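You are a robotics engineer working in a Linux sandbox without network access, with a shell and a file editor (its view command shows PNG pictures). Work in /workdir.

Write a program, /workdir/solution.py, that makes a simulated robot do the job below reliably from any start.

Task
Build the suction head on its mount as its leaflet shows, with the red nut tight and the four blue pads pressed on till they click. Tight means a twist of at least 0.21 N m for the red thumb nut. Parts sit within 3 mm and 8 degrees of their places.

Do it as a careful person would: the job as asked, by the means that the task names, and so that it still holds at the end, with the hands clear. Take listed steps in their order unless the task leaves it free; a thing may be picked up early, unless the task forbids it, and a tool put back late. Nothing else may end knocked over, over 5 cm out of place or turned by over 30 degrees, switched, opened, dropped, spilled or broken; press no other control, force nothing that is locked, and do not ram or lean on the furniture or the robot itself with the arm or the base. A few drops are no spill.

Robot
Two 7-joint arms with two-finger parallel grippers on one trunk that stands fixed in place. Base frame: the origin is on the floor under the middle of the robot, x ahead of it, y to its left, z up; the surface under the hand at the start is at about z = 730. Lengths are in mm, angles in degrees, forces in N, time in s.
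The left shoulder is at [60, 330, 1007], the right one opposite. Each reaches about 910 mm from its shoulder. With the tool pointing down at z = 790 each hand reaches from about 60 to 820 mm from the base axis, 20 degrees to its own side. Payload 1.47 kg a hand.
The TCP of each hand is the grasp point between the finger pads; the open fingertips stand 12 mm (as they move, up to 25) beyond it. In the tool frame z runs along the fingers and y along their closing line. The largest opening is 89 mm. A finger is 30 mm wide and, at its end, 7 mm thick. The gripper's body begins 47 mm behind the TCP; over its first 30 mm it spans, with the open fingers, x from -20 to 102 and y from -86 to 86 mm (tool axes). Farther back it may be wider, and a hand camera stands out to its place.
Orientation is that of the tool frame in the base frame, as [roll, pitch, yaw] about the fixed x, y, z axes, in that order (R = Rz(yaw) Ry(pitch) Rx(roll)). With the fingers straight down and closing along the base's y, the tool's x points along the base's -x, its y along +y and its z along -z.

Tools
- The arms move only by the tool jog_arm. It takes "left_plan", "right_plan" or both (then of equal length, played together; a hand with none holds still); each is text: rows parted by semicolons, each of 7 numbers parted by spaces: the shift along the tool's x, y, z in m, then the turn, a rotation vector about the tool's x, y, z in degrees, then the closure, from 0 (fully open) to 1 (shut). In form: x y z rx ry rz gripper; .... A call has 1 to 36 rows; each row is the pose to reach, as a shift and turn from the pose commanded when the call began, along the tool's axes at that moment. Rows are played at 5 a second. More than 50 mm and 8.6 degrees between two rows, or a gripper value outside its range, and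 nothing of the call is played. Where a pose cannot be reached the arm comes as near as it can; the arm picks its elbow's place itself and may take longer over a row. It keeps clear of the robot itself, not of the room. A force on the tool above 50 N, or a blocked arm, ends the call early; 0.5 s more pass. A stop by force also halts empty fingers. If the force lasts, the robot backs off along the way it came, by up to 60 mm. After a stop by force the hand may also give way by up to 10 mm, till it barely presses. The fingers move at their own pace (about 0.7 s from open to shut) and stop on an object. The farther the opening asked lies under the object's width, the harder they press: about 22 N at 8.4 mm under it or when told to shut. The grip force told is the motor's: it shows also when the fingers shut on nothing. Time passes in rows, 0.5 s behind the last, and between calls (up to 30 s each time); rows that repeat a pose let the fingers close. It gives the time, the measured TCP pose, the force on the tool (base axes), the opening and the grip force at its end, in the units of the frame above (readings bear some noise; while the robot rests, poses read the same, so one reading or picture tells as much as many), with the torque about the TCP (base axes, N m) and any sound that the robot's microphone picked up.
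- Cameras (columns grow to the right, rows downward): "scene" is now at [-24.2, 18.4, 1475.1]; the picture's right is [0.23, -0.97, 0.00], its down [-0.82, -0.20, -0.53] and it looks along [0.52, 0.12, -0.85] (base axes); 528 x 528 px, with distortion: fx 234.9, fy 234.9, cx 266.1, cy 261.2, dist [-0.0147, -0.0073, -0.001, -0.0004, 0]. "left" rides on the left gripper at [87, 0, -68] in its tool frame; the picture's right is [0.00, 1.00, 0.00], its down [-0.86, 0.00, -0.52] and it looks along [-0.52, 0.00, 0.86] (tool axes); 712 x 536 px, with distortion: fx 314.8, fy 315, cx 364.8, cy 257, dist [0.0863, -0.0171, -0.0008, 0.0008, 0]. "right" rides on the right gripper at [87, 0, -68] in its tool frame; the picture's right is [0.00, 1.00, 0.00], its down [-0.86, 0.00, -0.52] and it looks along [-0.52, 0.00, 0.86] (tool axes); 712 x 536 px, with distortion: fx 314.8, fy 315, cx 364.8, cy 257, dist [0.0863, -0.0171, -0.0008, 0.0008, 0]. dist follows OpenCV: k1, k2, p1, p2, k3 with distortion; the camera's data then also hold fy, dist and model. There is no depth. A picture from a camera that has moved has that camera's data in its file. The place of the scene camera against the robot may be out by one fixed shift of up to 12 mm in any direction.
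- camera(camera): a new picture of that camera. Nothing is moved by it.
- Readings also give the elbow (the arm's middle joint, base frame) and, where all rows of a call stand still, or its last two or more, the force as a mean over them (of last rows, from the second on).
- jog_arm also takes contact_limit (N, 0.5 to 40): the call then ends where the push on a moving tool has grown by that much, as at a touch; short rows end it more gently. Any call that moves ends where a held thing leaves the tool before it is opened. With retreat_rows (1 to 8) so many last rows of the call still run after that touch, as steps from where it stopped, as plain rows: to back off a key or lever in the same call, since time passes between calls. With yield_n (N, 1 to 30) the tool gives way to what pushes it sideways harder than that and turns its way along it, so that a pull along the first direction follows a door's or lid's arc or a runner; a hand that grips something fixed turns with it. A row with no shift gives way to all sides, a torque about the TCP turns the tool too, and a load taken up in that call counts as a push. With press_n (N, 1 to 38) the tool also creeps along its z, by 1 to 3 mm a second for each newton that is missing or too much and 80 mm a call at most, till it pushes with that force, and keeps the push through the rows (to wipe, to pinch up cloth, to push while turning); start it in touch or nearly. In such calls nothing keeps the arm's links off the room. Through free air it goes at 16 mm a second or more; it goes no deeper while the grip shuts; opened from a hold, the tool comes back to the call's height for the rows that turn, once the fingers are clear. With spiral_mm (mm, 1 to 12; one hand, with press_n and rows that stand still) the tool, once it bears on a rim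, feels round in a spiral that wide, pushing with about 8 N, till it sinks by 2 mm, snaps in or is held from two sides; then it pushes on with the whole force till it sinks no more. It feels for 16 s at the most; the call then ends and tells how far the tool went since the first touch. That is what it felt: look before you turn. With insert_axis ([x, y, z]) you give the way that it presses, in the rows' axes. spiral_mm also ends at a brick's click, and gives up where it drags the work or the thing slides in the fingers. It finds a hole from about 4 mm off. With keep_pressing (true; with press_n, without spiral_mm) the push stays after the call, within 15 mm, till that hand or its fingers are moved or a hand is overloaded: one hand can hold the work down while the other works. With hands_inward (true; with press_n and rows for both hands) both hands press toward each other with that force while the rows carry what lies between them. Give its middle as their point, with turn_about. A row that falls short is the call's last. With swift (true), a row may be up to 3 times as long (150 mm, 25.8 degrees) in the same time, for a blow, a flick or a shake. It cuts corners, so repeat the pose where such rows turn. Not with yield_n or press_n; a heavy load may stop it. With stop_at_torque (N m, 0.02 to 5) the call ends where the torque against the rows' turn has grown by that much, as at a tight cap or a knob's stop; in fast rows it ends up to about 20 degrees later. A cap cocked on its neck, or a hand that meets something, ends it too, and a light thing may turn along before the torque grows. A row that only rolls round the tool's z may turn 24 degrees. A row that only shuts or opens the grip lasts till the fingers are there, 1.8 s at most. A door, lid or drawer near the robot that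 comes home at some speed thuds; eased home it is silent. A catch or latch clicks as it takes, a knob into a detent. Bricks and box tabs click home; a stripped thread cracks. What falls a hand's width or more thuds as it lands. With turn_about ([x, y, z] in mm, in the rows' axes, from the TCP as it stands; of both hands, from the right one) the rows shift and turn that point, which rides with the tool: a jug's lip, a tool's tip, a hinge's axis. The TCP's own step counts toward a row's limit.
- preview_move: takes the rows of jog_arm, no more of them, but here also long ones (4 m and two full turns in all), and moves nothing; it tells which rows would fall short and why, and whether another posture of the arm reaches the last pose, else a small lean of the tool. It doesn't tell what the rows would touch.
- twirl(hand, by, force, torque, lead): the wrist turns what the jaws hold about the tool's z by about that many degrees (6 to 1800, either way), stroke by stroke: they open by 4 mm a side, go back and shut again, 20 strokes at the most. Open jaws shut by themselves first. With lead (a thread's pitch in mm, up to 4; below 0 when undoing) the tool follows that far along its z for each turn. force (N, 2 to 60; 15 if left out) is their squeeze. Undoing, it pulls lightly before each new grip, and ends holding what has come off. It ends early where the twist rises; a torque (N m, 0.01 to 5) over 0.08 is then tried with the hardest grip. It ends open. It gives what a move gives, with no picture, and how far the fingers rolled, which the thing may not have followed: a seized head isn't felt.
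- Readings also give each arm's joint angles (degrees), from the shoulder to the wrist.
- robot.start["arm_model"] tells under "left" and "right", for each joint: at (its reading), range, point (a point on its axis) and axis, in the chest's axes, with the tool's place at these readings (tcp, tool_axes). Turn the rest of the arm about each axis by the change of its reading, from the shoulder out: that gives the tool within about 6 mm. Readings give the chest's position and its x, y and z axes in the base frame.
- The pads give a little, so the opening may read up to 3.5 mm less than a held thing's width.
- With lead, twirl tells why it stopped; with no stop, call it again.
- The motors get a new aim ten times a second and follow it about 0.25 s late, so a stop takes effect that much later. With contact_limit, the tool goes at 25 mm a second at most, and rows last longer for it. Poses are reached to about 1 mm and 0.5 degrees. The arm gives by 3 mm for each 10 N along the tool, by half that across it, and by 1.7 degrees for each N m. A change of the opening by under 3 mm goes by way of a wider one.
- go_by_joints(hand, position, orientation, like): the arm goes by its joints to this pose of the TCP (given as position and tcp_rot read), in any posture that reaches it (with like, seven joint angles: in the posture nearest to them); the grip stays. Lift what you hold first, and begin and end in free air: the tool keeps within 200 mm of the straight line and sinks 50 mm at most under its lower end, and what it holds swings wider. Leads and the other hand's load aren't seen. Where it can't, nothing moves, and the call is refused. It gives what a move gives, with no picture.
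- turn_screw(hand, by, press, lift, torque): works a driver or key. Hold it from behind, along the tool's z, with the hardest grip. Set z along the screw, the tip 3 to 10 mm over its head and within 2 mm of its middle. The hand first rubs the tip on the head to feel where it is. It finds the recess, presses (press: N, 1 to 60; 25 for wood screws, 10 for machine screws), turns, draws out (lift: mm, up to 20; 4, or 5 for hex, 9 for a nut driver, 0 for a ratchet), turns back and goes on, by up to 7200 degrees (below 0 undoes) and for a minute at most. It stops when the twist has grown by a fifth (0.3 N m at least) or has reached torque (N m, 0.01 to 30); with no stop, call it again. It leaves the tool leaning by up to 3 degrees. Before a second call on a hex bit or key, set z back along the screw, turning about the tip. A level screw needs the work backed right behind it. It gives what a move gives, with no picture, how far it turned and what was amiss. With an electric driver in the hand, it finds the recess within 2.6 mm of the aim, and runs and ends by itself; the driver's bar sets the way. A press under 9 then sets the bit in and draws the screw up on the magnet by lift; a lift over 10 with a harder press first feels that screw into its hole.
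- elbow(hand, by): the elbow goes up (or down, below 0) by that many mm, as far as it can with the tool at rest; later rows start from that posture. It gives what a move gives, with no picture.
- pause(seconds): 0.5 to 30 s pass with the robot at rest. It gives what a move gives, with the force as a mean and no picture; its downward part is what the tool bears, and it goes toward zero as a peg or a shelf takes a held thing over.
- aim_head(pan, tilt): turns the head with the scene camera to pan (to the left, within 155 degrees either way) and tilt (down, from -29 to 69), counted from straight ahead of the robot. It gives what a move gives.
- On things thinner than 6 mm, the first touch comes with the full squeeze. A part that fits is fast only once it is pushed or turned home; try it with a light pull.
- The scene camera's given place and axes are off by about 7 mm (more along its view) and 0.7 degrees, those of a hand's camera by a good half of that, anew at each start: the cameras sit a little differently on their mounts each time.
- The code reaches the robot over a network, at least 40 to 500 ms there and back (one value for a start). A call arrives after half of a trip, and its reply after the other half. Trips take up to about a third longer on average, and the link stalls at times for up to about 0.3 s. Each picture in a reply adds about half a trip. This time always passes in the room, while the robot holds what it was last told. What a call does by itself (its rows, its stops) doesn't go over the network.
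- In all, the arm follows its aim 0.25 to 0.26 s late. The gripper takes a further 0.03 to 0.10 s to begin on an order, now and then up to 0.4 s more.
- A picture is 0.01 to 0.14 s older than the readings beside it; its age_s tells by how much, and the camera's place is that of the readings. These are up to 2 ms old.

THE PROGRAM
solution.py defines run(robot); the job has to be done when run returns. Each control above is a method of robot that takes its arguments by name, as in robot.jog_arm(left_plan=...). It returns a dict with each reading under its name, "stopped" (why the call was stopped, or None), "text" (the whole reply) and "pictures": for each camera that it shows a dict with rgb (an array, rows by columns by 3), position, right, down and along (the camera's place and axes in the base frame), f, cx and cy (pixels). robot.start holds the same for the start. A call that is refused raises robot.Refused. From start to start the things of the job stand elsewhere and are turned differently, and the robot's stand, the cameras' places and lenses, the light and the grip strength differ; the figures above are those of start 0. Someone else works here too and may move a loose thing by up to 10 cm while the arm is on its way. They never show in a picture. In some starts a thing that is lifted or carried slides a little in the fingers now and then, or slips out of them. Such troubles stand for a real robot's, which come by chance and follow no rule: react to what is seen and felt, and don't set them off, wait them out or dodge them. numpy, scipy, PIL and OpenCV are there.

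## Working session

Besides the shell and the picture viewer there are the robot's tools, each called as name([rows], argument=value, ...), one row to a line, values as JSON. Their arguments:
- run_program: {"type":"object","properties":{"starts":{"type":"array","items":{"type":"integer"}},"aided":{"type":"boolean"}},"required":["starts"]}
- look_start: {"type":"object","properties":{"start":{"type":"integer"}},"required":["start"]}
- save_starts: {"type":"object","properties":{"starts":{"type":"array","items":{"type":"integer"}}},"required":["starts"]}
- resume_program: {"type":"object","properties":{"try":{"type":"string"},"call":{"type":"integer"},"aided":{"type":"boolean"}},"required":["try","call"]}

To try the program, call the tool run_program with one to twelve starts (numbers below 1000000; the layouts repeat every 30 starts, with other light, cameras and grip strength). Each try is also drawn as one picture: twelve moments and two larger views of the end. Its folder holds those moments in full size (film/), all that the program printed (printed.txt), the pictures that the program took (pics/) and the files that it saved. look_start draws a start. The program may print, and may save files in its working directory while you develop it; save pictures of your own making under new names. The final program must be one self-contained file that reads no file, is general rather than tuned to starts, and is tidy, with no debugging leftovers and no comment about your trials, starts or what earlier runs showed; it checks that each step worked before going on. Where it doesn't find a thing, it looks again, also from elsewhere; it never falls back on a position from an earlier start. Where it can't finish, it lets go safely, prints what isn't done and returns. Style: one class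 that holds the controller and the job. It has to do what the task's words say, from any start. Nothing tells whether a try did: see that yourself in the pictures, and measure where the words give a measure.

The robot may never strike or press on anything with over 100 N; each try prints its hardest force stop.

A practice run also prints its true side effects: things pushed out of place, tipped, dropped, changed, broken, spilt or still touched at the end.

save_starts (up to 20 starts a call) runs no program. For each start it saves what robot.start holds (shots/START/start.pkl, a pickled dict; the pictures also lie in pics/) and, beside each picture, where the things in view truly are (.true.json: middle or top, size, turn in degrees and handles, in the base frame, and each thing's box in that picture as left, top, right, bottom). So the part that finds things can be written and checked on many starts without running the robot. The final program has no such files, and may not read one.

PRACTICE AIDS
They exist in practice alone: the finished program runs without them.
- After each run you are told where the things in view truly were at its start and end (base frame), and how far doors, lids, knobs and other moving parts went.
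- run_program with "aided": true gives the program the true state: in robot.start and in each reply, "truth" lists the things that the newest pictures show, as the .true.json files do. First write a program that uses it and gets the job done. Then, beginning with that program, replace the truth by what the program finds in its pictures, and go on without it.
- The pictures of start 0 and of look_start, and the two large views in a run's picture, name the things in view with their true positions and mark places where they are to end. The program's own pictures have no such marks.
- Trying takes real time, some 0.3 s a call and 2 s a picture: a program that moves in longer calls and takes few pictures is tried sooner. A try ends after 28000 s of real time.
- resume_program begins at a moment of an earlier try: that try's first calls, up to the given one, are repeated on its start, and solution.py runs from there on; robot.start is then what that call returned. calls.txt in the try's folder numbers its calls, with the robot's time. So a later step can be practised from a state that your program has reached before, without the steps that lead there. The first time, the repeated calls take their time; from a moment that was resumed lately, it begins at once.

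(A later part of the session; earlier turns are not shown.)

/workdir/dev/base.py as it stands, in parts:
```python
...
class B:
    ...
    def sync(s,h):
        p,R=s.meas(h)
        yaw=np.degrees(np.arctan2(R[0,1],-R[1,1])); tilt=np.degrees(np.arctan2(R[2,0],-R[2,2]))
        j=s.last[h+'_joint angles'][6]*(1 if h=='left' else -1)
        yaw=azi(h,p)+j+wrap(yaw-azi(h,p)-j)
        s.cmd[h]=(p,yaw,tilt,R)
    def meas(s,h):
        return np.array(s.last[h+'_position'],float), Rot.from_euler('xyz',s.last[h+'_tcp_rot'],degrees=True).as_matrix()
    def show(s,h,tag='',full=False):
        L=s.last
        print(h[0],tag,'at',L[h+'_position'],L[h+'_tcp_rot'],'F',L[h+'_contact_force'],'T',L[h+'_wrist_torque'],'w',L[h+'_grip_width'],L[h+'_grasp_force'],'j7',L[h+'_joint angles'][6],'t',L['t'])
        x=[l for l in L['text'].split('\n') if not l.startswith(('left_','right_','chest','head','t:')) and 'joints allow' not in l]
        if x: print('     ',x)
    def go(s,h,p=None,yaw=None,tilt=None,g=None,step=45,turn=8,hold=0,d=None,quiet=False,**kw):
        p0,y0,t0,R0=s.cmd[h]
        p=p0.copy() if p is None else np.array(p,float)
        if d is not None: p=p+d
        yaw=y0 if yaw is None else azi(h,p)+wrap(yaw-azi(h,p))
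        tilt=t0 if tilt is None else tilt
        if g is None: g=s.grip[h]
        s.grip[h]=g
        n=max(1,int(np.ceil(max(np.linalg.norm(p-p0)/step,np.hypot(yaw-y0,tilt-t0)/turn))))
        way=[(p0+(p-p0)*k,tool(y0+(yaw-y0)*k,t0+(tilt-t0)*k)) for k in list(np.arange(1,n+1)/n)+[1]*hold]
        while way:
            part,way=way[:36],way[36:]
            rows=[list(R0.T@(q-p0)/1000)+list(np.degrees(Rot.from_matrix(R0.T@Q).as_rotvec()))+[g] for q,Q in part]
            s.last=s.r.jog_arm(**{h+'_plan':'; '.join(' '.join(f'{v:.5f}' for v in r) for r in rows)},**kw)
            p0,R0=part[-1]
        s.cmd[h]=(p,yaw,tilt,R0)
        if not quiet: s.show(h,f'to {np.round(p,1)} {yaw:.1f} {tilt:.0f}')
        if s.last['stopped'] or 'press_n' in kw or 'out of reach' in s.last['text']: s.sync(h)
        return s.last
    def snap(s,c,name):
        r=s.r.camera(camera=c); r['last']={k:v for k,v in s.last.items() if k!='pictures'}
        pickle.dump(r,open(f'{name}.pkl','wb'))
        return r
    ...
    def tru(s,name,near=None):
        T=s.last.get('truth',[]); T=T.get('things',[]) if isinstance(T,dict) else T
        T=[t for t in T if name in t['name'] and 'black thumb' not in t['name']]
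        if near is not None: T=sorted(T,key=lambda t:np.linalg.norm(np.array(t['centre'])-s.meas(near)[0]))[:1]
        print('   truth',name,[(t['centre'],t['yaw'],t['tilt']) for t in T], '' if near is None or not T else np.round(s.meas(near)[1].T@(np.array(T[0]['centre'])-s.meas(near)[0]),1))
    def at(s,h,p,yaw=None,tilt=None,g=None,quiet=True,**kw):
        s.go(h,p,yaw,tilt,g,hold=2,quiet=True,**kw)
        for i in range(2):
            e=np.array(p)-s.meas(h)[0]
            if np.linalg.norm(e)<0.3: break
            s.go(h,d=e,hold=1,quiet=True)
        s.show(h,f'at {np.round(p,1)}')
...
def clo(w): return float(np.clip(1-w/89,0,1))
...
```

```bash
cd /workdir; python3 - <<'E'
s=open('dev/base.py').read()
s=s.replace("        p0,y0,t0,R0=s.cmd[h]\n","        _,yc,tc,_=s.cmd[h]; s.sync(h); p0,y0,t0,R0=s.cmd[h]\n")
s=s.replace("yaw=y0 if yaw is None else","yaw=yc if yaw is None else").replace("tilt=t0 if tilt is None else tilt","tilt=tc if tilt is None else tilt")
s=s.replace("        if s.last['stopped'] or 'press_n' in kw or 'out of reach' in s.last['text']: s.sync(h)\n","")
s=s.replace("if np.linalg.norm(e)<0.3: break","if np.linalg.norm(e)<0.8: break")
open('dev/base.py','w').write(s)
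E
cat dev/base.py > solution.py; cat >> solution.py <<'E'
def run(robot):
    b=B(robot); h='right'
    b.last=robot.twirl(hand=h,by=200,lead=1.25,torque=0.42); b.show(h,'twirl'); b.sync(h); b.tru('nut'); b.grip[h]=clo(50)
    b.go(h,[*M,920],30,tilt=0,g=clo(50),quiet=True,hold=1); b.snap(h,'cross'); b.tru('cross')
    def take(P,yaw,tipz,name):
        z=tipz+24.6
        b.go(h,[*P,900],yaw,0,g=clo(50),quiet=True)
        b.go(h,[*P,z+8],quiet=True); b.at(h,[*P,z],step=15)
        b.go(h,g=1,hold=3); b.tru('suction pad',h)
        b.go(h,[*P,900],hold=1); b.snap(h,name+'lift'); b.tru('suction pad',h)
        return z-730
    def unload():
        for i in range(4):
            f=b.last[h+'_contact_force'][2]
            if f<2: break
            b.go(h,d=[0,0,0.3*f+0.5],hold=2)
    T=np.array([495.5,72.7]); dz=take([419.3,63.1],20,740,'p0')
    b.go(h,[*T,900],90,quiet=True); b.at(h,[*T,828+dz]); b.snap(h,'p0over'); b.tru('suction pad',h)
    for o in [(-2,0),(-1,0),(2,0),(1,0),(0,-2),(0,-1),(0,2),(0,1),(0,0)]:
        b.go(h,[*(T+o),826+dz],quiet=True)
        b.go(h,[*(T+o),816+dz],step=2,contact_limit=2.5,quiet=True); print(o,np.round(b.meas(h)[0]-[*T,dz],1),b.last[h+'_contact_force']); b.tru('suction pad',h)
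        b.go(h,d=[0,0,826+dz-b.meas(h)[0][2]],quiet=True)
    b.go(h,[*T,816+dz],step=2,contact_limit=2.5)
    b.go(h,hold=5,press_n=9,spiral_mm=2.5); b.tru('suction pad',h)
    if b.meas(h)[0][2]-dz<821:
        for f in (14,20,28):
            if 'click' in b.last['text']: break
            b.go(h,hold=4,press_n=f); b.tru('suction pad',h)
    print(b.last.keys()); b.snap(h,'p0on')
    unload(); b.go(h,g=clo(45),hold=1); b.go(h,[*T,880],quiet=True); b.tru('suction pad',h)
    b.go(h,g=1,hold=2);  b.go(h,[*T,860],step=3,contact_limit=3)
    for f in (10,20,30,38):
        b.go(h,hold=4,press_n=f); b.tru('suction pad',h)
        if 'click' in b.last['text']: break
    b.go(h,[*T,920]); b.snap(h,'p0done'); b.tru('suction pad',h); b.tru('coupling')
E
```

```text
(no output)
```

resume_program(try="009_start0", call=176, aided=true)

```text
start 0: the program ran to its end; ended at 483 s after 61 calls; force stops 0; side effects: none; picture: runs/012_start0/film.png
truly, at the start (base frame, mm): black coupling middle [557.0, 247.0, 773.0], turned -83.0 degrees; orange seal middle [322.0, 311.0, 748.0], turned -94.0 degrees; orange seal middle [317.0, 221.0, 748.0], turned -94.0 degrees; white filter middle [430.0, 331.0, 745.0], turned 166.0 degrees; green filter sleeve middle [587.0, 113.0, 745.0], turned -97.0 degrees; silver cross middle [531.0, -53.0, 741.0], turned 167.0 degrees; red thumb nut middle [414.0, 182.0, 737.0], turned 38.0 degrees; blue suction pad middle [565.0, 345.0, 743.0], turned 147.0 degrees; blue suction pad middle [419.0, 63.0, 743.0], turned -109.0 degrees; blue suction pad middle [403.0, 241.0, 743.0], turned -126.0 degrees; blue suction pad middle [276.0, 42.0, 743.0], turned 165.0 degrees; black holder ring middle [488.0, 497.0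, 740.0], turned 90.0 degrees; black thumb nut middle [410.0, 502.0, 737.0], turned 90.0 degrees; black holder ring middle [570.0, 497.0, 740.0], turned 90.0 degrees; black holder ring middle [488.0, 577.0, 740.0], turned 90.0 degrees; dock sign middle [335.0, 540.0, 757.0], turned -90.0 degrees
truly, at the end (base frame, mm): black coupling middle [495.0, 128.0, 785.0], turned -90.0 degrees; green filter sleeve middle [494.0, 129.0, 782.0], turned -97.0 degrees; silver cross middle [495.0, 128.0, 813.0], turned 180.0 degrees; red thumb nut middle [495.0, 128.0, 821.0], turned -40.0 degrees; blue suction pad middle [565.0, 345.0, 743.0], turned 147.0 degrees; blue suction pad middle [356.0, -58.0, 760.0], turned 77.0 degrees; blue suction pad middle [403.0, 241.0, 743.0], turned -126.0 degrees; blue suction pad middle [276.0, 42.0, 743.0], turned 165.0 degrees; pad board middle [360.0, -7.0, 737.0], turned -90.0 degrees; dock sign middle [335.0, 540.0, 757.0], turned -90.0 degrees; black thumb nut middle [410.0, 502.0, 737.0], turned 90.0 degrees; sign foot middle [335.0, 540.0, 739.0], turned -90.0 degrees; seal board middle [319.0, 266.0, 741.0], turned -94.0 degrees; black holder ring middle [488.0, 497.0, 740.0], turned 90.0 degrees; suction head leaflet middle [755.0, 80.0, 863.0], turned -87.0 degrees; black thumb nut middle [410.0, 577.0, 737.0], turned 90.0 degrees
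position', 'chest axes', 'head pan, tilt', 'truth', 'pictures'])
r to [499.6  77.5 846.8] 90.0 0 at [498.5, 77.6, 838.4] [-179.7, 0.2, 90.2] F [-2.1, -1.7, 15.7] T [0.04, 0.24, 0.14] w 28.3 22.2 j7 -39.0 t 467.3
r to [498.5  77.6 843.6] 90.0 0 at [497.3, 77.6, 838.4] [-179.9, 0.4, 89.9] F [-1.8, 0.1, 7.3] T [0.03, 0.14, 0.1] w 28.3 21.6 j7 -38.4 t 468.5
r to [497.3  77.6 841.1] 90.0 0 at [496.8, 76.1, 838.2] [-179.8, -0.1, 89.7] F [-0.1, -0.5, 2.8] T [0.07, 0.08, 0.01] w 28.3 22.7 j7 -38.6 t 469.7
r to [496.8  76.1 839.5] 90.0 0 at [496.0, 75.6, 838.3] [179.7, 0.2, 89.7] F [-0.3, 0.2, 2.7] T [0.03, 0.07, 0.01] w 28.3 21.8 j7 -38.1 t 470.9
r to [496.   75.6 838.3] 90.0 0 at [496.1, 75.2, 836.9] [179.7, 0.2, 90.2] F [0.1, -0.2, -0.2] T [0.03, 0.01, 0.01] w 45.0 0.1 j7 -38.6 t 471.9
   truth suction pad [([489.0, 96.0, 833.0], 76.0, 144)] [23.3 -5.7 45.4]
r to [495.   72.6 878.3] 90.0 0 at [496.0, 72.4, 879.6] [-179.8, 0.0, 89.6] F [0.6, -0.1, 0.0] T [-0.02, 0.0, 0.02] w 0.0 18.2 j7 -39.5 t 473.9
r to [495.5  72.7 860. ] 90.0 0 at [495.6, 72.4, 869.5] [179.7, -0.1, 90.1] F [-1.1, -0.1, 0.2] T [0.02, -0.02, -0.01] w 0.0 17.5 j7 -39.6 t 475.7
      ["stopped in row 7 (right hand): the force on the tool changed by as much as was asked; the commanded pose now lies on the row's line, as far along as the tool got"]
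r to [495.6  72.4 869.5] 90.0 0 at [499.2, 72.3, 867.7] [179.6, -0.4, 89.9] F [1.7, -1.9, 9.9] T [0.12, -0.02, -0.04] w 0.0 17.8 j7 -39.7 t 477.3
   truth suction pad [([490.0, 96.0, 833.0], 78.0, 143)] [23.4 -9.5 34.8]
r to [499.2  72.3 867.7] 90.0 0 at [503.3, 71.6, 865.2] [179.4, -0.4, 89.7] F [5.1, -5.7, 18.0] T [0.13, -0.06, -0.07] w 0.0 17.6 j7 -39.7 t 478.9
   truth suction pad [([491.0, 96.0, 833.0], 75.0, 135)] [ 24.1 -12.8  32.2]
r to [503.3  71.6 865.2] 90.0 0 at [498.8, 67.8, 847.8] [-179.1, 1.1, 90.6] F [-9.1, -17.0, 28.7] T [-0.17, 0.3, 0.2] w 0.0 18.0 j7 -40.2 t 480.5
   truth suction pad [([485.0, 95.0, 830.0], -32.0, 67)] [ 27.7 -13.2  17.5]
r to [498.8  67.8 847.8] 90.0 0 at [499.2, 67.3, 847.6] [-179.9, -0.2, 89.9] F [-10.3, -21.4, 37.3] T [-0.22, 0.38, 0.22] w 0.0 17.6 j7 -39.8 t 482.1
   truth suction pad [([486.0, 95.0, 829.0], -30.0, 68)] [ 27.6 -13.2  18.7]
r to [495.5  72.7 920. ] 90.0 0 at [490.2, 77.4, 897.5] [-179.9, -0.1, 89.8] F [0.3, -0.6, 0.1] T [0.03, 0.05, 0.02] w 0.0 17.5 j7 -39.3 t 483.1
   truth suction pad [([405.0, 10.0, 745.0], -146.0, 47)] [-68.  -84.7 152.5]
   truth coupling [([495.0, 128.0, 785.0], -90.0, 0)]
```

```bash
cd /workdir/runs/012_start0; cat printed.txt | cut -c1-200 | head -42
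```

```text
r twirl at [494.0, 127.7, 845.0] [180.0, 0.0, 11.5] F [0.0, -0.1, 0.3] T [-0.01, -0.04, 0.0] w 48.1 0.1 j7 38.6 t 407.9
      ['fingers rolled: 200.0', 'strokes: 3']
   truth nut [([495.0, 128.0, 821.0], -42.0, 0)] 
   truth cross [([495.0, 127.0, 813.0], 177.0, 0)] 
r at [419.3  63.1 764.6] at [419.2, 62.7, 764.3] [179.9, 0.1, 20.0] F [0.1, 0.1, -0.1] T [0.0, 0.02, -0.06] w 50.2 0.1 j7 33.4 t 414.5
r to [419.2  62.7 764.3] 20.0 0 at [419.2, 62.5, 764.4] [-179.6, 0.0, 20.0] F [-0.2, 0.3, 0.0] T [0.03, -0.01, -0.02] w 29.0 22.0 j7 32.9 t 415.9
   truth suction pad [([420.0, 62.0, 744.0], -110.0, 2)] [ 0.6  0.9 20.4]
r to [419.3  63.1 900. ] 20.0 0 at [419.0, 62.0, 898.3] [-180.0, 0.1, 19.9] F [-0.1, 0.6, -0.5] T [0.01, -0.01, -0.01] w 29.0 21.6 j7 30.6 t 417.7
   truth suction pad [([419.0, 62.0, 877.0], -110.0, 2)] [ 0.   0.  21.3]
r at [495.5  72.7 862.6] at [495.2, 71.1, 861.8] [-180.0, 0.1, 90.1] F [0.6, 0.0, -0.4] T [0.0, 0.0, -0.04] w 28.5 21.7 j7 -39.7 t 423.4
   truth suction pad [([496.0, 72.0, 841.0], -43.0, 2)] [ 0.9  0.8 20.8]
(-2, 0) [-1.700e+00  4.000e-01  8.234e+02] [-0.4, 0.7, -0.3]
   truth suction pad [([494.0, 74.0, 837.0], -43.0, 2)] [ 0.8  0.2 21. ]
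(-1, 0) [-6.000e-01  2.000e-01  8.234e+02] [-0.4, 0.3, 0.5]
   truth suction pad [([495.0, 73.0, 837.0], -43.0, 2)] [ 0.   0.1 21. ]
(2, 0) [ 1.900e+00 -3.000e-01  8.234e+02] [0.0, 0.8, -0.1]
   truth suction pad [([498.0, 72.0, 837.0], -43.0, 2)] [-0.2  0.7 21. ]
(1, 0) [7.000e-01 3.000e-01 8.234e+02] [0.4, -1.3, 0.3]
   truth suction pad [([497.0, 73.0, 837.0], -43.0, 2)] [-0.1  0.8 21. ]
(0, -2) [ 3.000e-01 -2.400e+00  8.234e+02] [-0.3, 0.4, 0.6]
   truth suction pad [([496.0, 71.0, 837.0], -44.0, 2)] [ 0.6  0.2 21. ]
(0, -1) [-5.000e-01 -7.000e-01  8.236e+02] [-0.3, -0.2, 0.4]
   truth suction pad [([496.0, 72.0, 837.0], -43.0, 2)] [-0.   1.  21.2]
(0, 2) [-1.000e-01  2.300e+00  8.235e+02] [-0.6, 0.4, -0.2]
   truth suction pad [([496.0, 75.0, 837.0], -43.0, 2)] [ 0.   0.7 21.1]
(0, 1) [4.000e-01 9.000e-01 8.234e+02] [0.6, 0.2, 0.5]
   truth suction pad [([496.0, 74.0, 837.0], -43.0, 2)] [ 0.4  0.2 21. ]
(0, 0) [ 6.000e-01 -2.000e-01  8.235e+02] [-0.4, 0.5, 0.6]
   truth suction pad [([496.0, 73.0, 837.0], -43.0, 2)] [ 0.4 -0.1 21.1]
r to [495.5  72.7 850.6] 90.0 0 at [495.7, 72.5, 857.9] [179.9, 0.3, 90.1] F [-0.1, -0.2, 1.3] T [0.0, 0.01, 0.01] w 28.5 21.9 j7 -39.3 t 451.2
      ["stopped in row 3 (right hand): the force on the tool changed by as much as was asked; the commanded pose now lies on the row's line, as far along as the tool got"]
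r to [495.7  72.5 857.9] 90.0 0 at [495.7, 77.2, 851.0] [180.0, -0.4, 90.0] F [-0.4, -0.2, 0.4] T [0.0, 0.0, 0.02] w 28.3 22.0 j7 -39.1 t 461.2
      ['the right tool went since the first touch: [-0.4, 4.5, -6.8]', 'stopped in row 6 (right hand): it sank and bears again, or is held from two sides; the commanded pose is now the measured one']
   truth suction pad [([496.0, 73.0, 832.0], -42.0, 21)] [-4.3  0.3 19. ]
r to [495.7  77.2 851. ] 90.0 0 at [497.8, 76.9, 843.8] [179.7, 0.0, 89.9] F [-1.5, -1.6, 9.4] T [-0.07, 0.05, 0.0] w 28.3 22.2 j7 -38.6 t 462.8
   truth suction pad [([498.0, 71.0, 827.0], -41.0, 30)] [-5.9  0.1 16.8]
r to [497.8  76.9 843.8] 90.0 0 at [499.4, 76.4, 838.6] [179.8, -0.3, 90.0] F [-2.1, -5.2, 17.7] T [-0.03, 0.15, 0.07] w 28.3 22.0 j7 -38.9 t 464.4
   truth suction pad [([499.0, 68.0, 824.0], -38.0, 40)] [-8.5 -0.5 14.6]
r to [499.4  76.4 838.6] 90.0 0 at [499.6, 77.5, 838.3] [-179.9, -0.4, 90.4] F [-6.5, -7.2, 26.8] T [-0.05, 0.43, 0.3] w 28.3 22.3 j7 -39.5 t 466.0
   truth suction pad [([499.0, 69.0, 824.0], -37.0, 41)] [-8.6 -0.6 14.2]
dict_keys(['stopped', 'text', 't', 'left_position', 'left_tcp_rot', 'left_contact_force', 'left_mean force', 'left_wrist_torque', 'left_grip_width', 'left_grasp_force', 'left_joint angles', 'left_elbo
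r to [499.6  77.5 846.8] 90.0 0 at [498.5, 77.6, 838.4] [-179.7, 0.2, 90.2] F [-2.1, -1.7, 15.7] T [0.04, 0.24, 0.14] w 28.3 22.2 j7 -39.0 t 467.3
```

```bash
cd /workdir; ls; ls dev runs; cat dev/base.py; echo ------; cat solution.py | sed -n '/^def run/,$p'
```

```text
dev
pics
runs
shots
solution.py
start0
dev:
ba.py
base.py
mont.py
rect.py

runs:
002_start1
004_start0
005_start0
006_start0
007_start0
008_start0
009_start0
010_start0
011_start0
012_start0
import numpy as np, cv2, pickle
from scipy.spatial.transform import Rotation as Rot
SH={'left':np.array([60,330.]),'right':np.array([60,-330.])}
def rz(a): return Rot.from_euler('z',a,degrees=True).as_matrix()
def ry(a): return Rot.from_euler('y',a,degrees=True).as_matrix()
def wrap(a,p=360): return (a+p/2)%p-p/2
def tool(yaw,tilt): return rz(yaw)@ry(-tilt)@np.diag([1.,-1,-1])
def azi(h,p): return np.degrees(np.arctan2(p[1]-SH[h][1],p[0]-SH[h][0]))
class B:
    def __init__(s, robot):
        s.r=robot; s.last=robot.start; s.n=0
        s.cmd={}; s.grip={'left':0.,'right':0.}
        for h in SH: s.sync(h); s.grip[h]=0. if s.last[h+'_grip_width']>85 else 1.
    def sync(s,h):
        p,R=s.meas(h)
        yaw=np.degrees(np.arctan2(R[0,1],-R[1,1])); tilt=np.degrees(np.arctan2(R[2,0],-R[2,2]))
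        j=s.last[h+'_joint angles'][6]*(1 if h=='left' else -1)
        yaw=azi(h,p)+j+wrap(yaw-azi(h,p)-j)
        s.cmd[h]=(p,yaw,tilt,R)
    def meas(s,h):
        return np.array(s.last[h+'_position'],float), Rot.from_euler('xyz',s.last[h+'_tcp_rot'],degrees=True).as_matrix()
    def show(s,h,tag='',full=False):
        L=s.last
        print(h[0],tag,'at',L[h+'_position'],L[h+'_tcp_rot'],'F',L[h+'_contact_force'],'T',L[h+'_wrist_torque'],'w',L[h+'_grip_width'],L[h+'_grasp_force'],'j7',L[h+'_joint angles'][6],'t',L['t'])
        x=[l for l in L['text'].split('\n') if not l.startswith(('left_','right_','chest','head','t:')) and 'joints allow' not in l]
        if x: print('     ',x)
    def go(s,h,p=None,yaw=None,tilt=None,g=None,step=45,turn=8,hold=0,d=None,quiet=False,**kw):
        _,yc,tc,_=s.cmd[h]; s.sync(h); p0,y0,t0,R0=s.cmd[h]
        p=p0.copy() if p is None else np.array(p,float)
        if d is not None: p=p+d
        yaw=yc if yaw is None else azi(h,p)+wrap(yaw-azi(h,p))
        tilt=tc if tilt is None else tilt
        if g is None: g=s.grip[h]
        s.grip[h]=g
        n=max(1,int(np.ceil(max(np.linalg.norm(p-p0)/step,np.hypot(yaw-y0,tilt-t0)/turn))))
        way=[(p0+(p-p0)*k,tool(y0+(yaw-y0)*k,t0+(tilt-t0)*k)) for k in list(np.arange(1,n+1)/n)+[1]*hold]
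        while way:
            part,way=way[:36],way[36:]
            rows=[list(R0.T@(q-p0)/1000)+list(np.degrees(Rot.from_matrix(R0.T@Q).as_rotvec()))+[g] for q,Q in part]
            s.last=s.r.jog_arm(**{h+'_plan':'; '.join(' '.join(f'{v:.5f}' for v in r) for r in rows)},**kw)
            p0,R0=part[-1]
        s.cmd[h]=(p,yaw,tilt,R0)
        if not quiet: s.show(h,f'to {np.round(p,1)} {yaw:.1f} {tilt:.0f}')
        return s.last
    def snap(s,c,name):
        r=s.r.camera(camera=c); r['last']={k:v for k,v in s.last.items() if k!='pictures'}
        pickle.dump(r,open(f'{name}.pkl','wb'))
        return r
    def look(s,h,target,dist,yaw,tilt,name):
        R=tool(yaw,tilt)
        c=np.array(target)-R@np.array([-0.45,0,0.893])*dist
        s.go(h,c-R@np.array([87,0,-68.]),yaw,tilt,hold=2)
        return s.snap(h,name)
    def tru(s,name,near=None):
        T=s.last.get('truth',[]); T=T.get('things',[]) if isinstance(T,dict) else T
        T=[t for t in T if name in t['name'] and 'black thumb' not in t['name']]
        if near is not None: T=sorted(T,key=lambda t:np.linalg.norm(np.array(t['centre'])-s.meas(near)[0]))[:1]
        print('   truth',name,[(t['centre'],t['yaw'],t['tilt']) for t in T], '' if near is None or not T else np.round(s.meas(near)[1].T@(np.array(T[0]['centre'])-s.meas(near)[0]),1))
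    def at(s,h,p,yaw=None,tilt=None,g=None,quiet=True,**kw):
        s.go(h,p,yaw,tilt,g,hold=2,quiet=True,**kw)
        for i in range(2):
            e=np.array(p)-s.meas(h)[0]
            if np.linalg.norm(e)<0.8: break
            s.go(h,d=e,hold=1,quiet=True)
        s.show(h,f'at {np.round(p,1)}')
def tip(w): return 12+np.sqrt(55**2-(35.465-(89-w)/2)**2)-42.04
def clo(w): return float(np.clip(1-w/89,0,1))
M=np.array([495.1,128.1])
------
def run(robot):
    b=B(robot); h='right'
    b.last=robot.twirl(hand=h,by=200,lead=1.25,torque=0.42); b.show(h,'twirl'); b.sync(h); b.tru('nut'); b.grip[h]=clo(50)
    b.go(h,[*M,920],30,tilt=0,g=clo(50),quiet=True,hold=1); b.snap(h,'cross'); b.tru('cross')
    def take(P,yaw,tipz,name):
        z=tipz+24.6
        b.go(h,[*P,900],yaw,0,g=clo(50),quiet=True)
        b.go(h,[*P,z+8],quiet=True); b.at(h,[*P,z],step=15)
        b.go(h,g=1,hold=3); b.tru('suction pad',h)
        b.go(h,[*P,900],hold=1); b.snap(h,name+'lift'); b.tru('suction pad',h)
        return z-730
    def unload():
        for i in range(4):
            f=b.last[h+'_contact_force'][2]
            if f<2: break
            b.go(h,d=[0,0,0.3*f+0.5],hold=2)
    T=np.array([495.5,72.7]); dz=take([419.3,63.1],20,740,'p0')
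    b.go(h,[*T,900],90,quiet=True); b.at(h,[*T,828+dz]); b.snap(h,'p0over'); b.tru('suction pad',h)
    for o in [(-2,0),(-1,0),(2,0),(1,0),(0,-2),(0,-1),(0,2),(0,1),(0,0)]:
        b.go(h,[*(T+o),826+dz],quiet=True)
        b.go(h,[*(T+o),816+dz],step=2,contact_limit=2.5,quiet=True); print(o,np.round(b.meas(h)[0]-[*T,dz],1),b.last[h+'_contact_force']); b.tru('suction pad',h)
        b.go(h,d=[0,0,826+dz-b.meas(h)[0][2]],quiet=True)
    b.go(h,[*T,816+dz],step=2,contact_limit=2.5)
    b.go(h,hold=5,press_n=9,spiral_mm=2.5); b.tru('suction pad',h)
    if b.meas(h)[0][2]-dz<821:
        for f in (14,20,28):
            if 'click' in b.last['text']: break
            b.go(h,hold=4,press_n=f); b.tru('suction pad',h)
    print(b.last.keys()); b.snap(h,'p0on')
    unload(); b.go(h,g=clo(45),hold=1); b.go(h,[*T,880],quiet=True); b.tru('suction pad',h)
    b.go(h,g=1,hold=2);  b.go(h,[*T,860],step=3,contact_limit=3)
    for f in (10,20,30,38):
        b.go(h,hold=4,press_n=f); b.tru('suction pad',h)
        if 'click' in b.last['text']: break
    b.go(h,[*T,920]); b.snap(h,'p0done'); b.tru('suction pad',h); b.tru('coupling')
```

```bash
cd /workdir; cat dev/ba.py; echo -----; cat dev/rect.py; echo -----; cat dev/mont.py
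```

```text
import numpy as np, cv2, pickle, sys
from scipy.spatial.transform import Rotation as Rot
from scipy.optimize import least_squares
np.set_printoptions(precision=2,suppress=True,linewidth=160)
def load(f,mode):
    r=pickle.load(open(f,'rb')); h=list(r['pictures'])[0]; p=dict(r['pictures'][h]); st=r['last']
    p['hand']=h; p['C']=np.array([p['right'],p['down'],p['along']]).T
    p['R']=Rot.from_euler('xyz',st[h+'_tcp_rot'],degrees=True).as_matrix(); p['tcp']=np.array(st[h+'_position'])
    if mode=='tcp':
        p['C']=p['R']@Rot.from_euler('xyz',[-31.13,0,90],degrees=True).as_matrix(); p['position']=p['tcp']+p['R']@[86.6,0,-67.3]
    if mode=='hyb':
        p['R']=p['C']@Rot.from_euler('xyz',[-31.13,0,90],degrees=True).as_matrix().T; p['position']=p['tcp']+p['R']@[86.6,0,-67.3]
    p['im']=cv2.GaussianBlur(p['rgb'].astype(np.float32),(0,0),0.7); p['name']=f
    return p
def proj(v,P,c):
    C=v['C']@Rot.from_rotvec(np.radians(c[3:6])).as_matrix(); o=v['position']+v['C']@c[:3]
    q=(P-o)@C; x=q[:,0]/q[:,2]; y=q[:,1]/q[:,2]; r2=x*x+y*y; k1,k2,p1,p2,k3=v['dist']
    if len(c)>6: k1=k1+c[7]*0.01
    f=1+(c[6]*0.01 if len(c)>6 else 0)
    d=1+k1*r2+k2*r2*r2
    return np.c_[f*v['f']*(x*d+2*p1*x*y+p2*(r2+2*x*x))+v['cx'],f*v['fy']*(y*d+p1*(r2+2*y*y)+2*p2*x*y)+v['cy']]
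def edges(v,uv,n,reach):
    s=np.arange(-reach-1,reach+1.01,0.5)
    m=(uv[:,None]+s[None,:,None]*n[:,None]).astype(np.float32)
    pr=cv2.remap(v['im'],m[...,0],m[...,1],cv2.INTER_CUBIC,borderMode=cv2.BORDER_REPLICATE)
    g=np.linalg.norm(pr[:,2:]-pr[:,:-2],axis=2); s=s[1:-1]
    i=np.argmax((g*np.exp(-0.5*(s/reach)**2))[:,1:-1],1)+1; k=np.arange(len(i))
    for _ in range(2):
        i=np.clip(i+(g[k,i+1]>g[k,i])-(g[k,i-1]>g[k,i]).astype(int),1,len(s)-2)
    a,b,c=g[k,i-1],g[k,i],g[k,i+1]
    ok=(b>=a)&(b>=c)&(b>6)&(uv[:,0]>8)&(uv[:,0]<704)&(uv[:,1]>8)&(uv[:,1]<500)
    return s[i]+0.25*(a-c)/np.minimum(a-2*b+c,-1e-6),ok
A=np.linspace(0,2*np.pi,72,endpoint=False)
def circ(x,y,z,r): return np.c_[x+r*np.cos(A),y+r*np.sin(A),np.full(len(A),z)]
def ba(views,circles,ncam=6,verbose=True,cam=None):
    hands=['left','right']; names=list(circles)
    x=np.r_[np.zeros(2*ncam) if cam is None else cam,np.concatenate([circles[n] for n in names])].astype(float)
    def get(x,v,j): return proj(v,circ(*x[2*ncam+4*j:2*ncam+4*j+4]),x[hands.index(v['hand'])*ncam:][:ncam])
    for reach in ((10,10,10,7,7,7,5,4,3,2,2) if cam is None else (3,2,2)):
        obs=[]
        for v in views:
            for j in range(len(names)):
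                c=x[2*ncam+4*j:][:3]; q=(c-v['position'])@v['C']
                if q[2]<50 or np.hypot(q[0],q[1])/q[2]>1.2: continue
                uv=get(x,v,j); t=np.roll(uv,1,0)-np.roll(uv,-1,0); n=np.c_[t[:,1],-t[:,0]]; n/=np.linalg.norm(n,axis=1)[:,None]
                d,ok=edges(v,uv,n,reach)
                if ok.sum()>50: obs.append((v,j,uv+d[:,None]*n,n,ok))
        def res(x): return np.concatenate([((get(x,v,j)-e)*n).sum(1)[ok] for v,j,e,n,ok in obs]+[x[:2*ncam]*0.01])
        x=least_squares(res,x,loss='cauchy',f_scale=max(0.3,reach/8),max_nfev=8).x
    if verbose:
        print('cam',x[:ncam],x[ncam:2*ncam],'mad',np.median(abs(res(x))))
        for j,nm in enumerate(names): print(nm,x[2*ncam+4*j:][:4],sum(o[1]==j for o in obs))
        for v in views:
            o=[]
            for w,j,e,n,ok in obs:
                if w is v:
                    r=((get(x,v,j)-e)*n).sum(1)[ok]
                    s=least_squares(lambda p:np.c_[n[ok],np.ones(ok.sum())]@p-r,[0,0,0],loss='cauchy',f_scale=.3).x
                    o.append(f'{names[j][:3]} {s[0]:.1f},{s[1]:.1f},{s[2]:.1f}')
            print(v['name'][-10:],'|'.join(o))
    return x
circles={'mount':[495,128,742,41.5],'sleevein':[587,113,760,22.4],'nut':[414,182,745,15.5],'pad1':[419,63,757,15],'pad2':[403,241,757,15],'pad3':[565,345,757,15],'seal':[317,221,751,27],'seal2':[322,311,751,27]}
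if __name__=='__main__':
    fs=[f'runs/006_start0/{h}{i}.pkl' for h in ('left','right') for i in range(8)]+[f'runs/006_start0/x{i}.pkl' for i in range(4)]
    for mode in sys.argv[1:]:
        views=[load(f,mode) for f in fs]
        x=ba(views,circles); np.save(f'/tmp/x_{mode}.npy',x)
-----
import sys; sys.path.insert(0,'/workdir/dev')
from ba import *
from mont import mont
CAM={'left':np.array([0.6,-3.95,0.66,0.07,0.11,0.07]),'right':np.array([2.81,1.19,-5.19,-0.11,0.18,-0.28])}
def rect(v,c,ex,ey,half,k,grid=10):
    s=(np.arange(int(2*half*k))+0.5)/k-half
    X,Y=np.meshgrid(s,-s); P=np.array(c)+X.reshape(-1,1)*ex+Y.reshape(-1,1)*ey
    uv=proj(v,P,CAM[v['hand']]).reshape(len(s),len(s),2).astype(np.float32)
    im=cv2.remap(v['rgb'],uv[...,0],uv[...,1],cv2.INTER_CUBIC)[...,::-1].copy()
    ov=im.copy()
    for g in np.arange(-(half//grid)*grid,half,grid):
        i=int((g+half)*k); col=(0,0,255) if g==0 else (0,255,255)
        cv2.line(ov,(i,0),(i,len(s)),col); cv2.line(ov,(0,i),(len(s),i),col)
    return cv2.addWeighted(im,.7,ov,.3,0)
def top(v,c,yaw,half,k,grid=10):
    a=np.radians(yaw); return rect(v,c,np.array([np.cos(a),np.sin(a),0]),np.array([-np.sin(a),np.cos(a),0]),half,k,grid)
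def side(v,c,half,k,grid=5):
    d=np.array(c)-v['position']; ex=np.array([d[1],-d[0],0]); ex/=np.linalg.norm(ex)
    return rect(v,c,ex,np.array([0,0,1.]),half,k,grid)
-----
import cv2,numpy as np,pickle,sys
def img(f):
    if f.endswith('.png'): return cv2.imread(f)
    r=pickle.load(open(f if f.endswith('.pkl') else f+'.pkl','rb'))
    return np.ascontiguousarray(list(r['pictures'].values())[0]['rgb'][:,:,::-1])
def mont(ims,cols,out='/tmp/a.png'):
    H=max(i.shape[0] for i in ims); W=max(i.shape[1] for i in ims)
    ims=[cv2.copyMakeBorder(i,0,H-i.shape[0],0,W-i.shape[1],cv2.BORDER_CONSTANT) for i in ims]
    while len(ims)%cols: ims.append(np.zeros_like(ims[0]))
    cv2.imwrite(out,np.vstack([np.hstack(ims[i:i+cols]) for i in range(0,len(ims),cols)]))
if __name__=='__main__':
    mont([img(f)[::-1,::-1] for f in sys.argv[3:]],int(sys.argv[2]),sys.argv[1])
```

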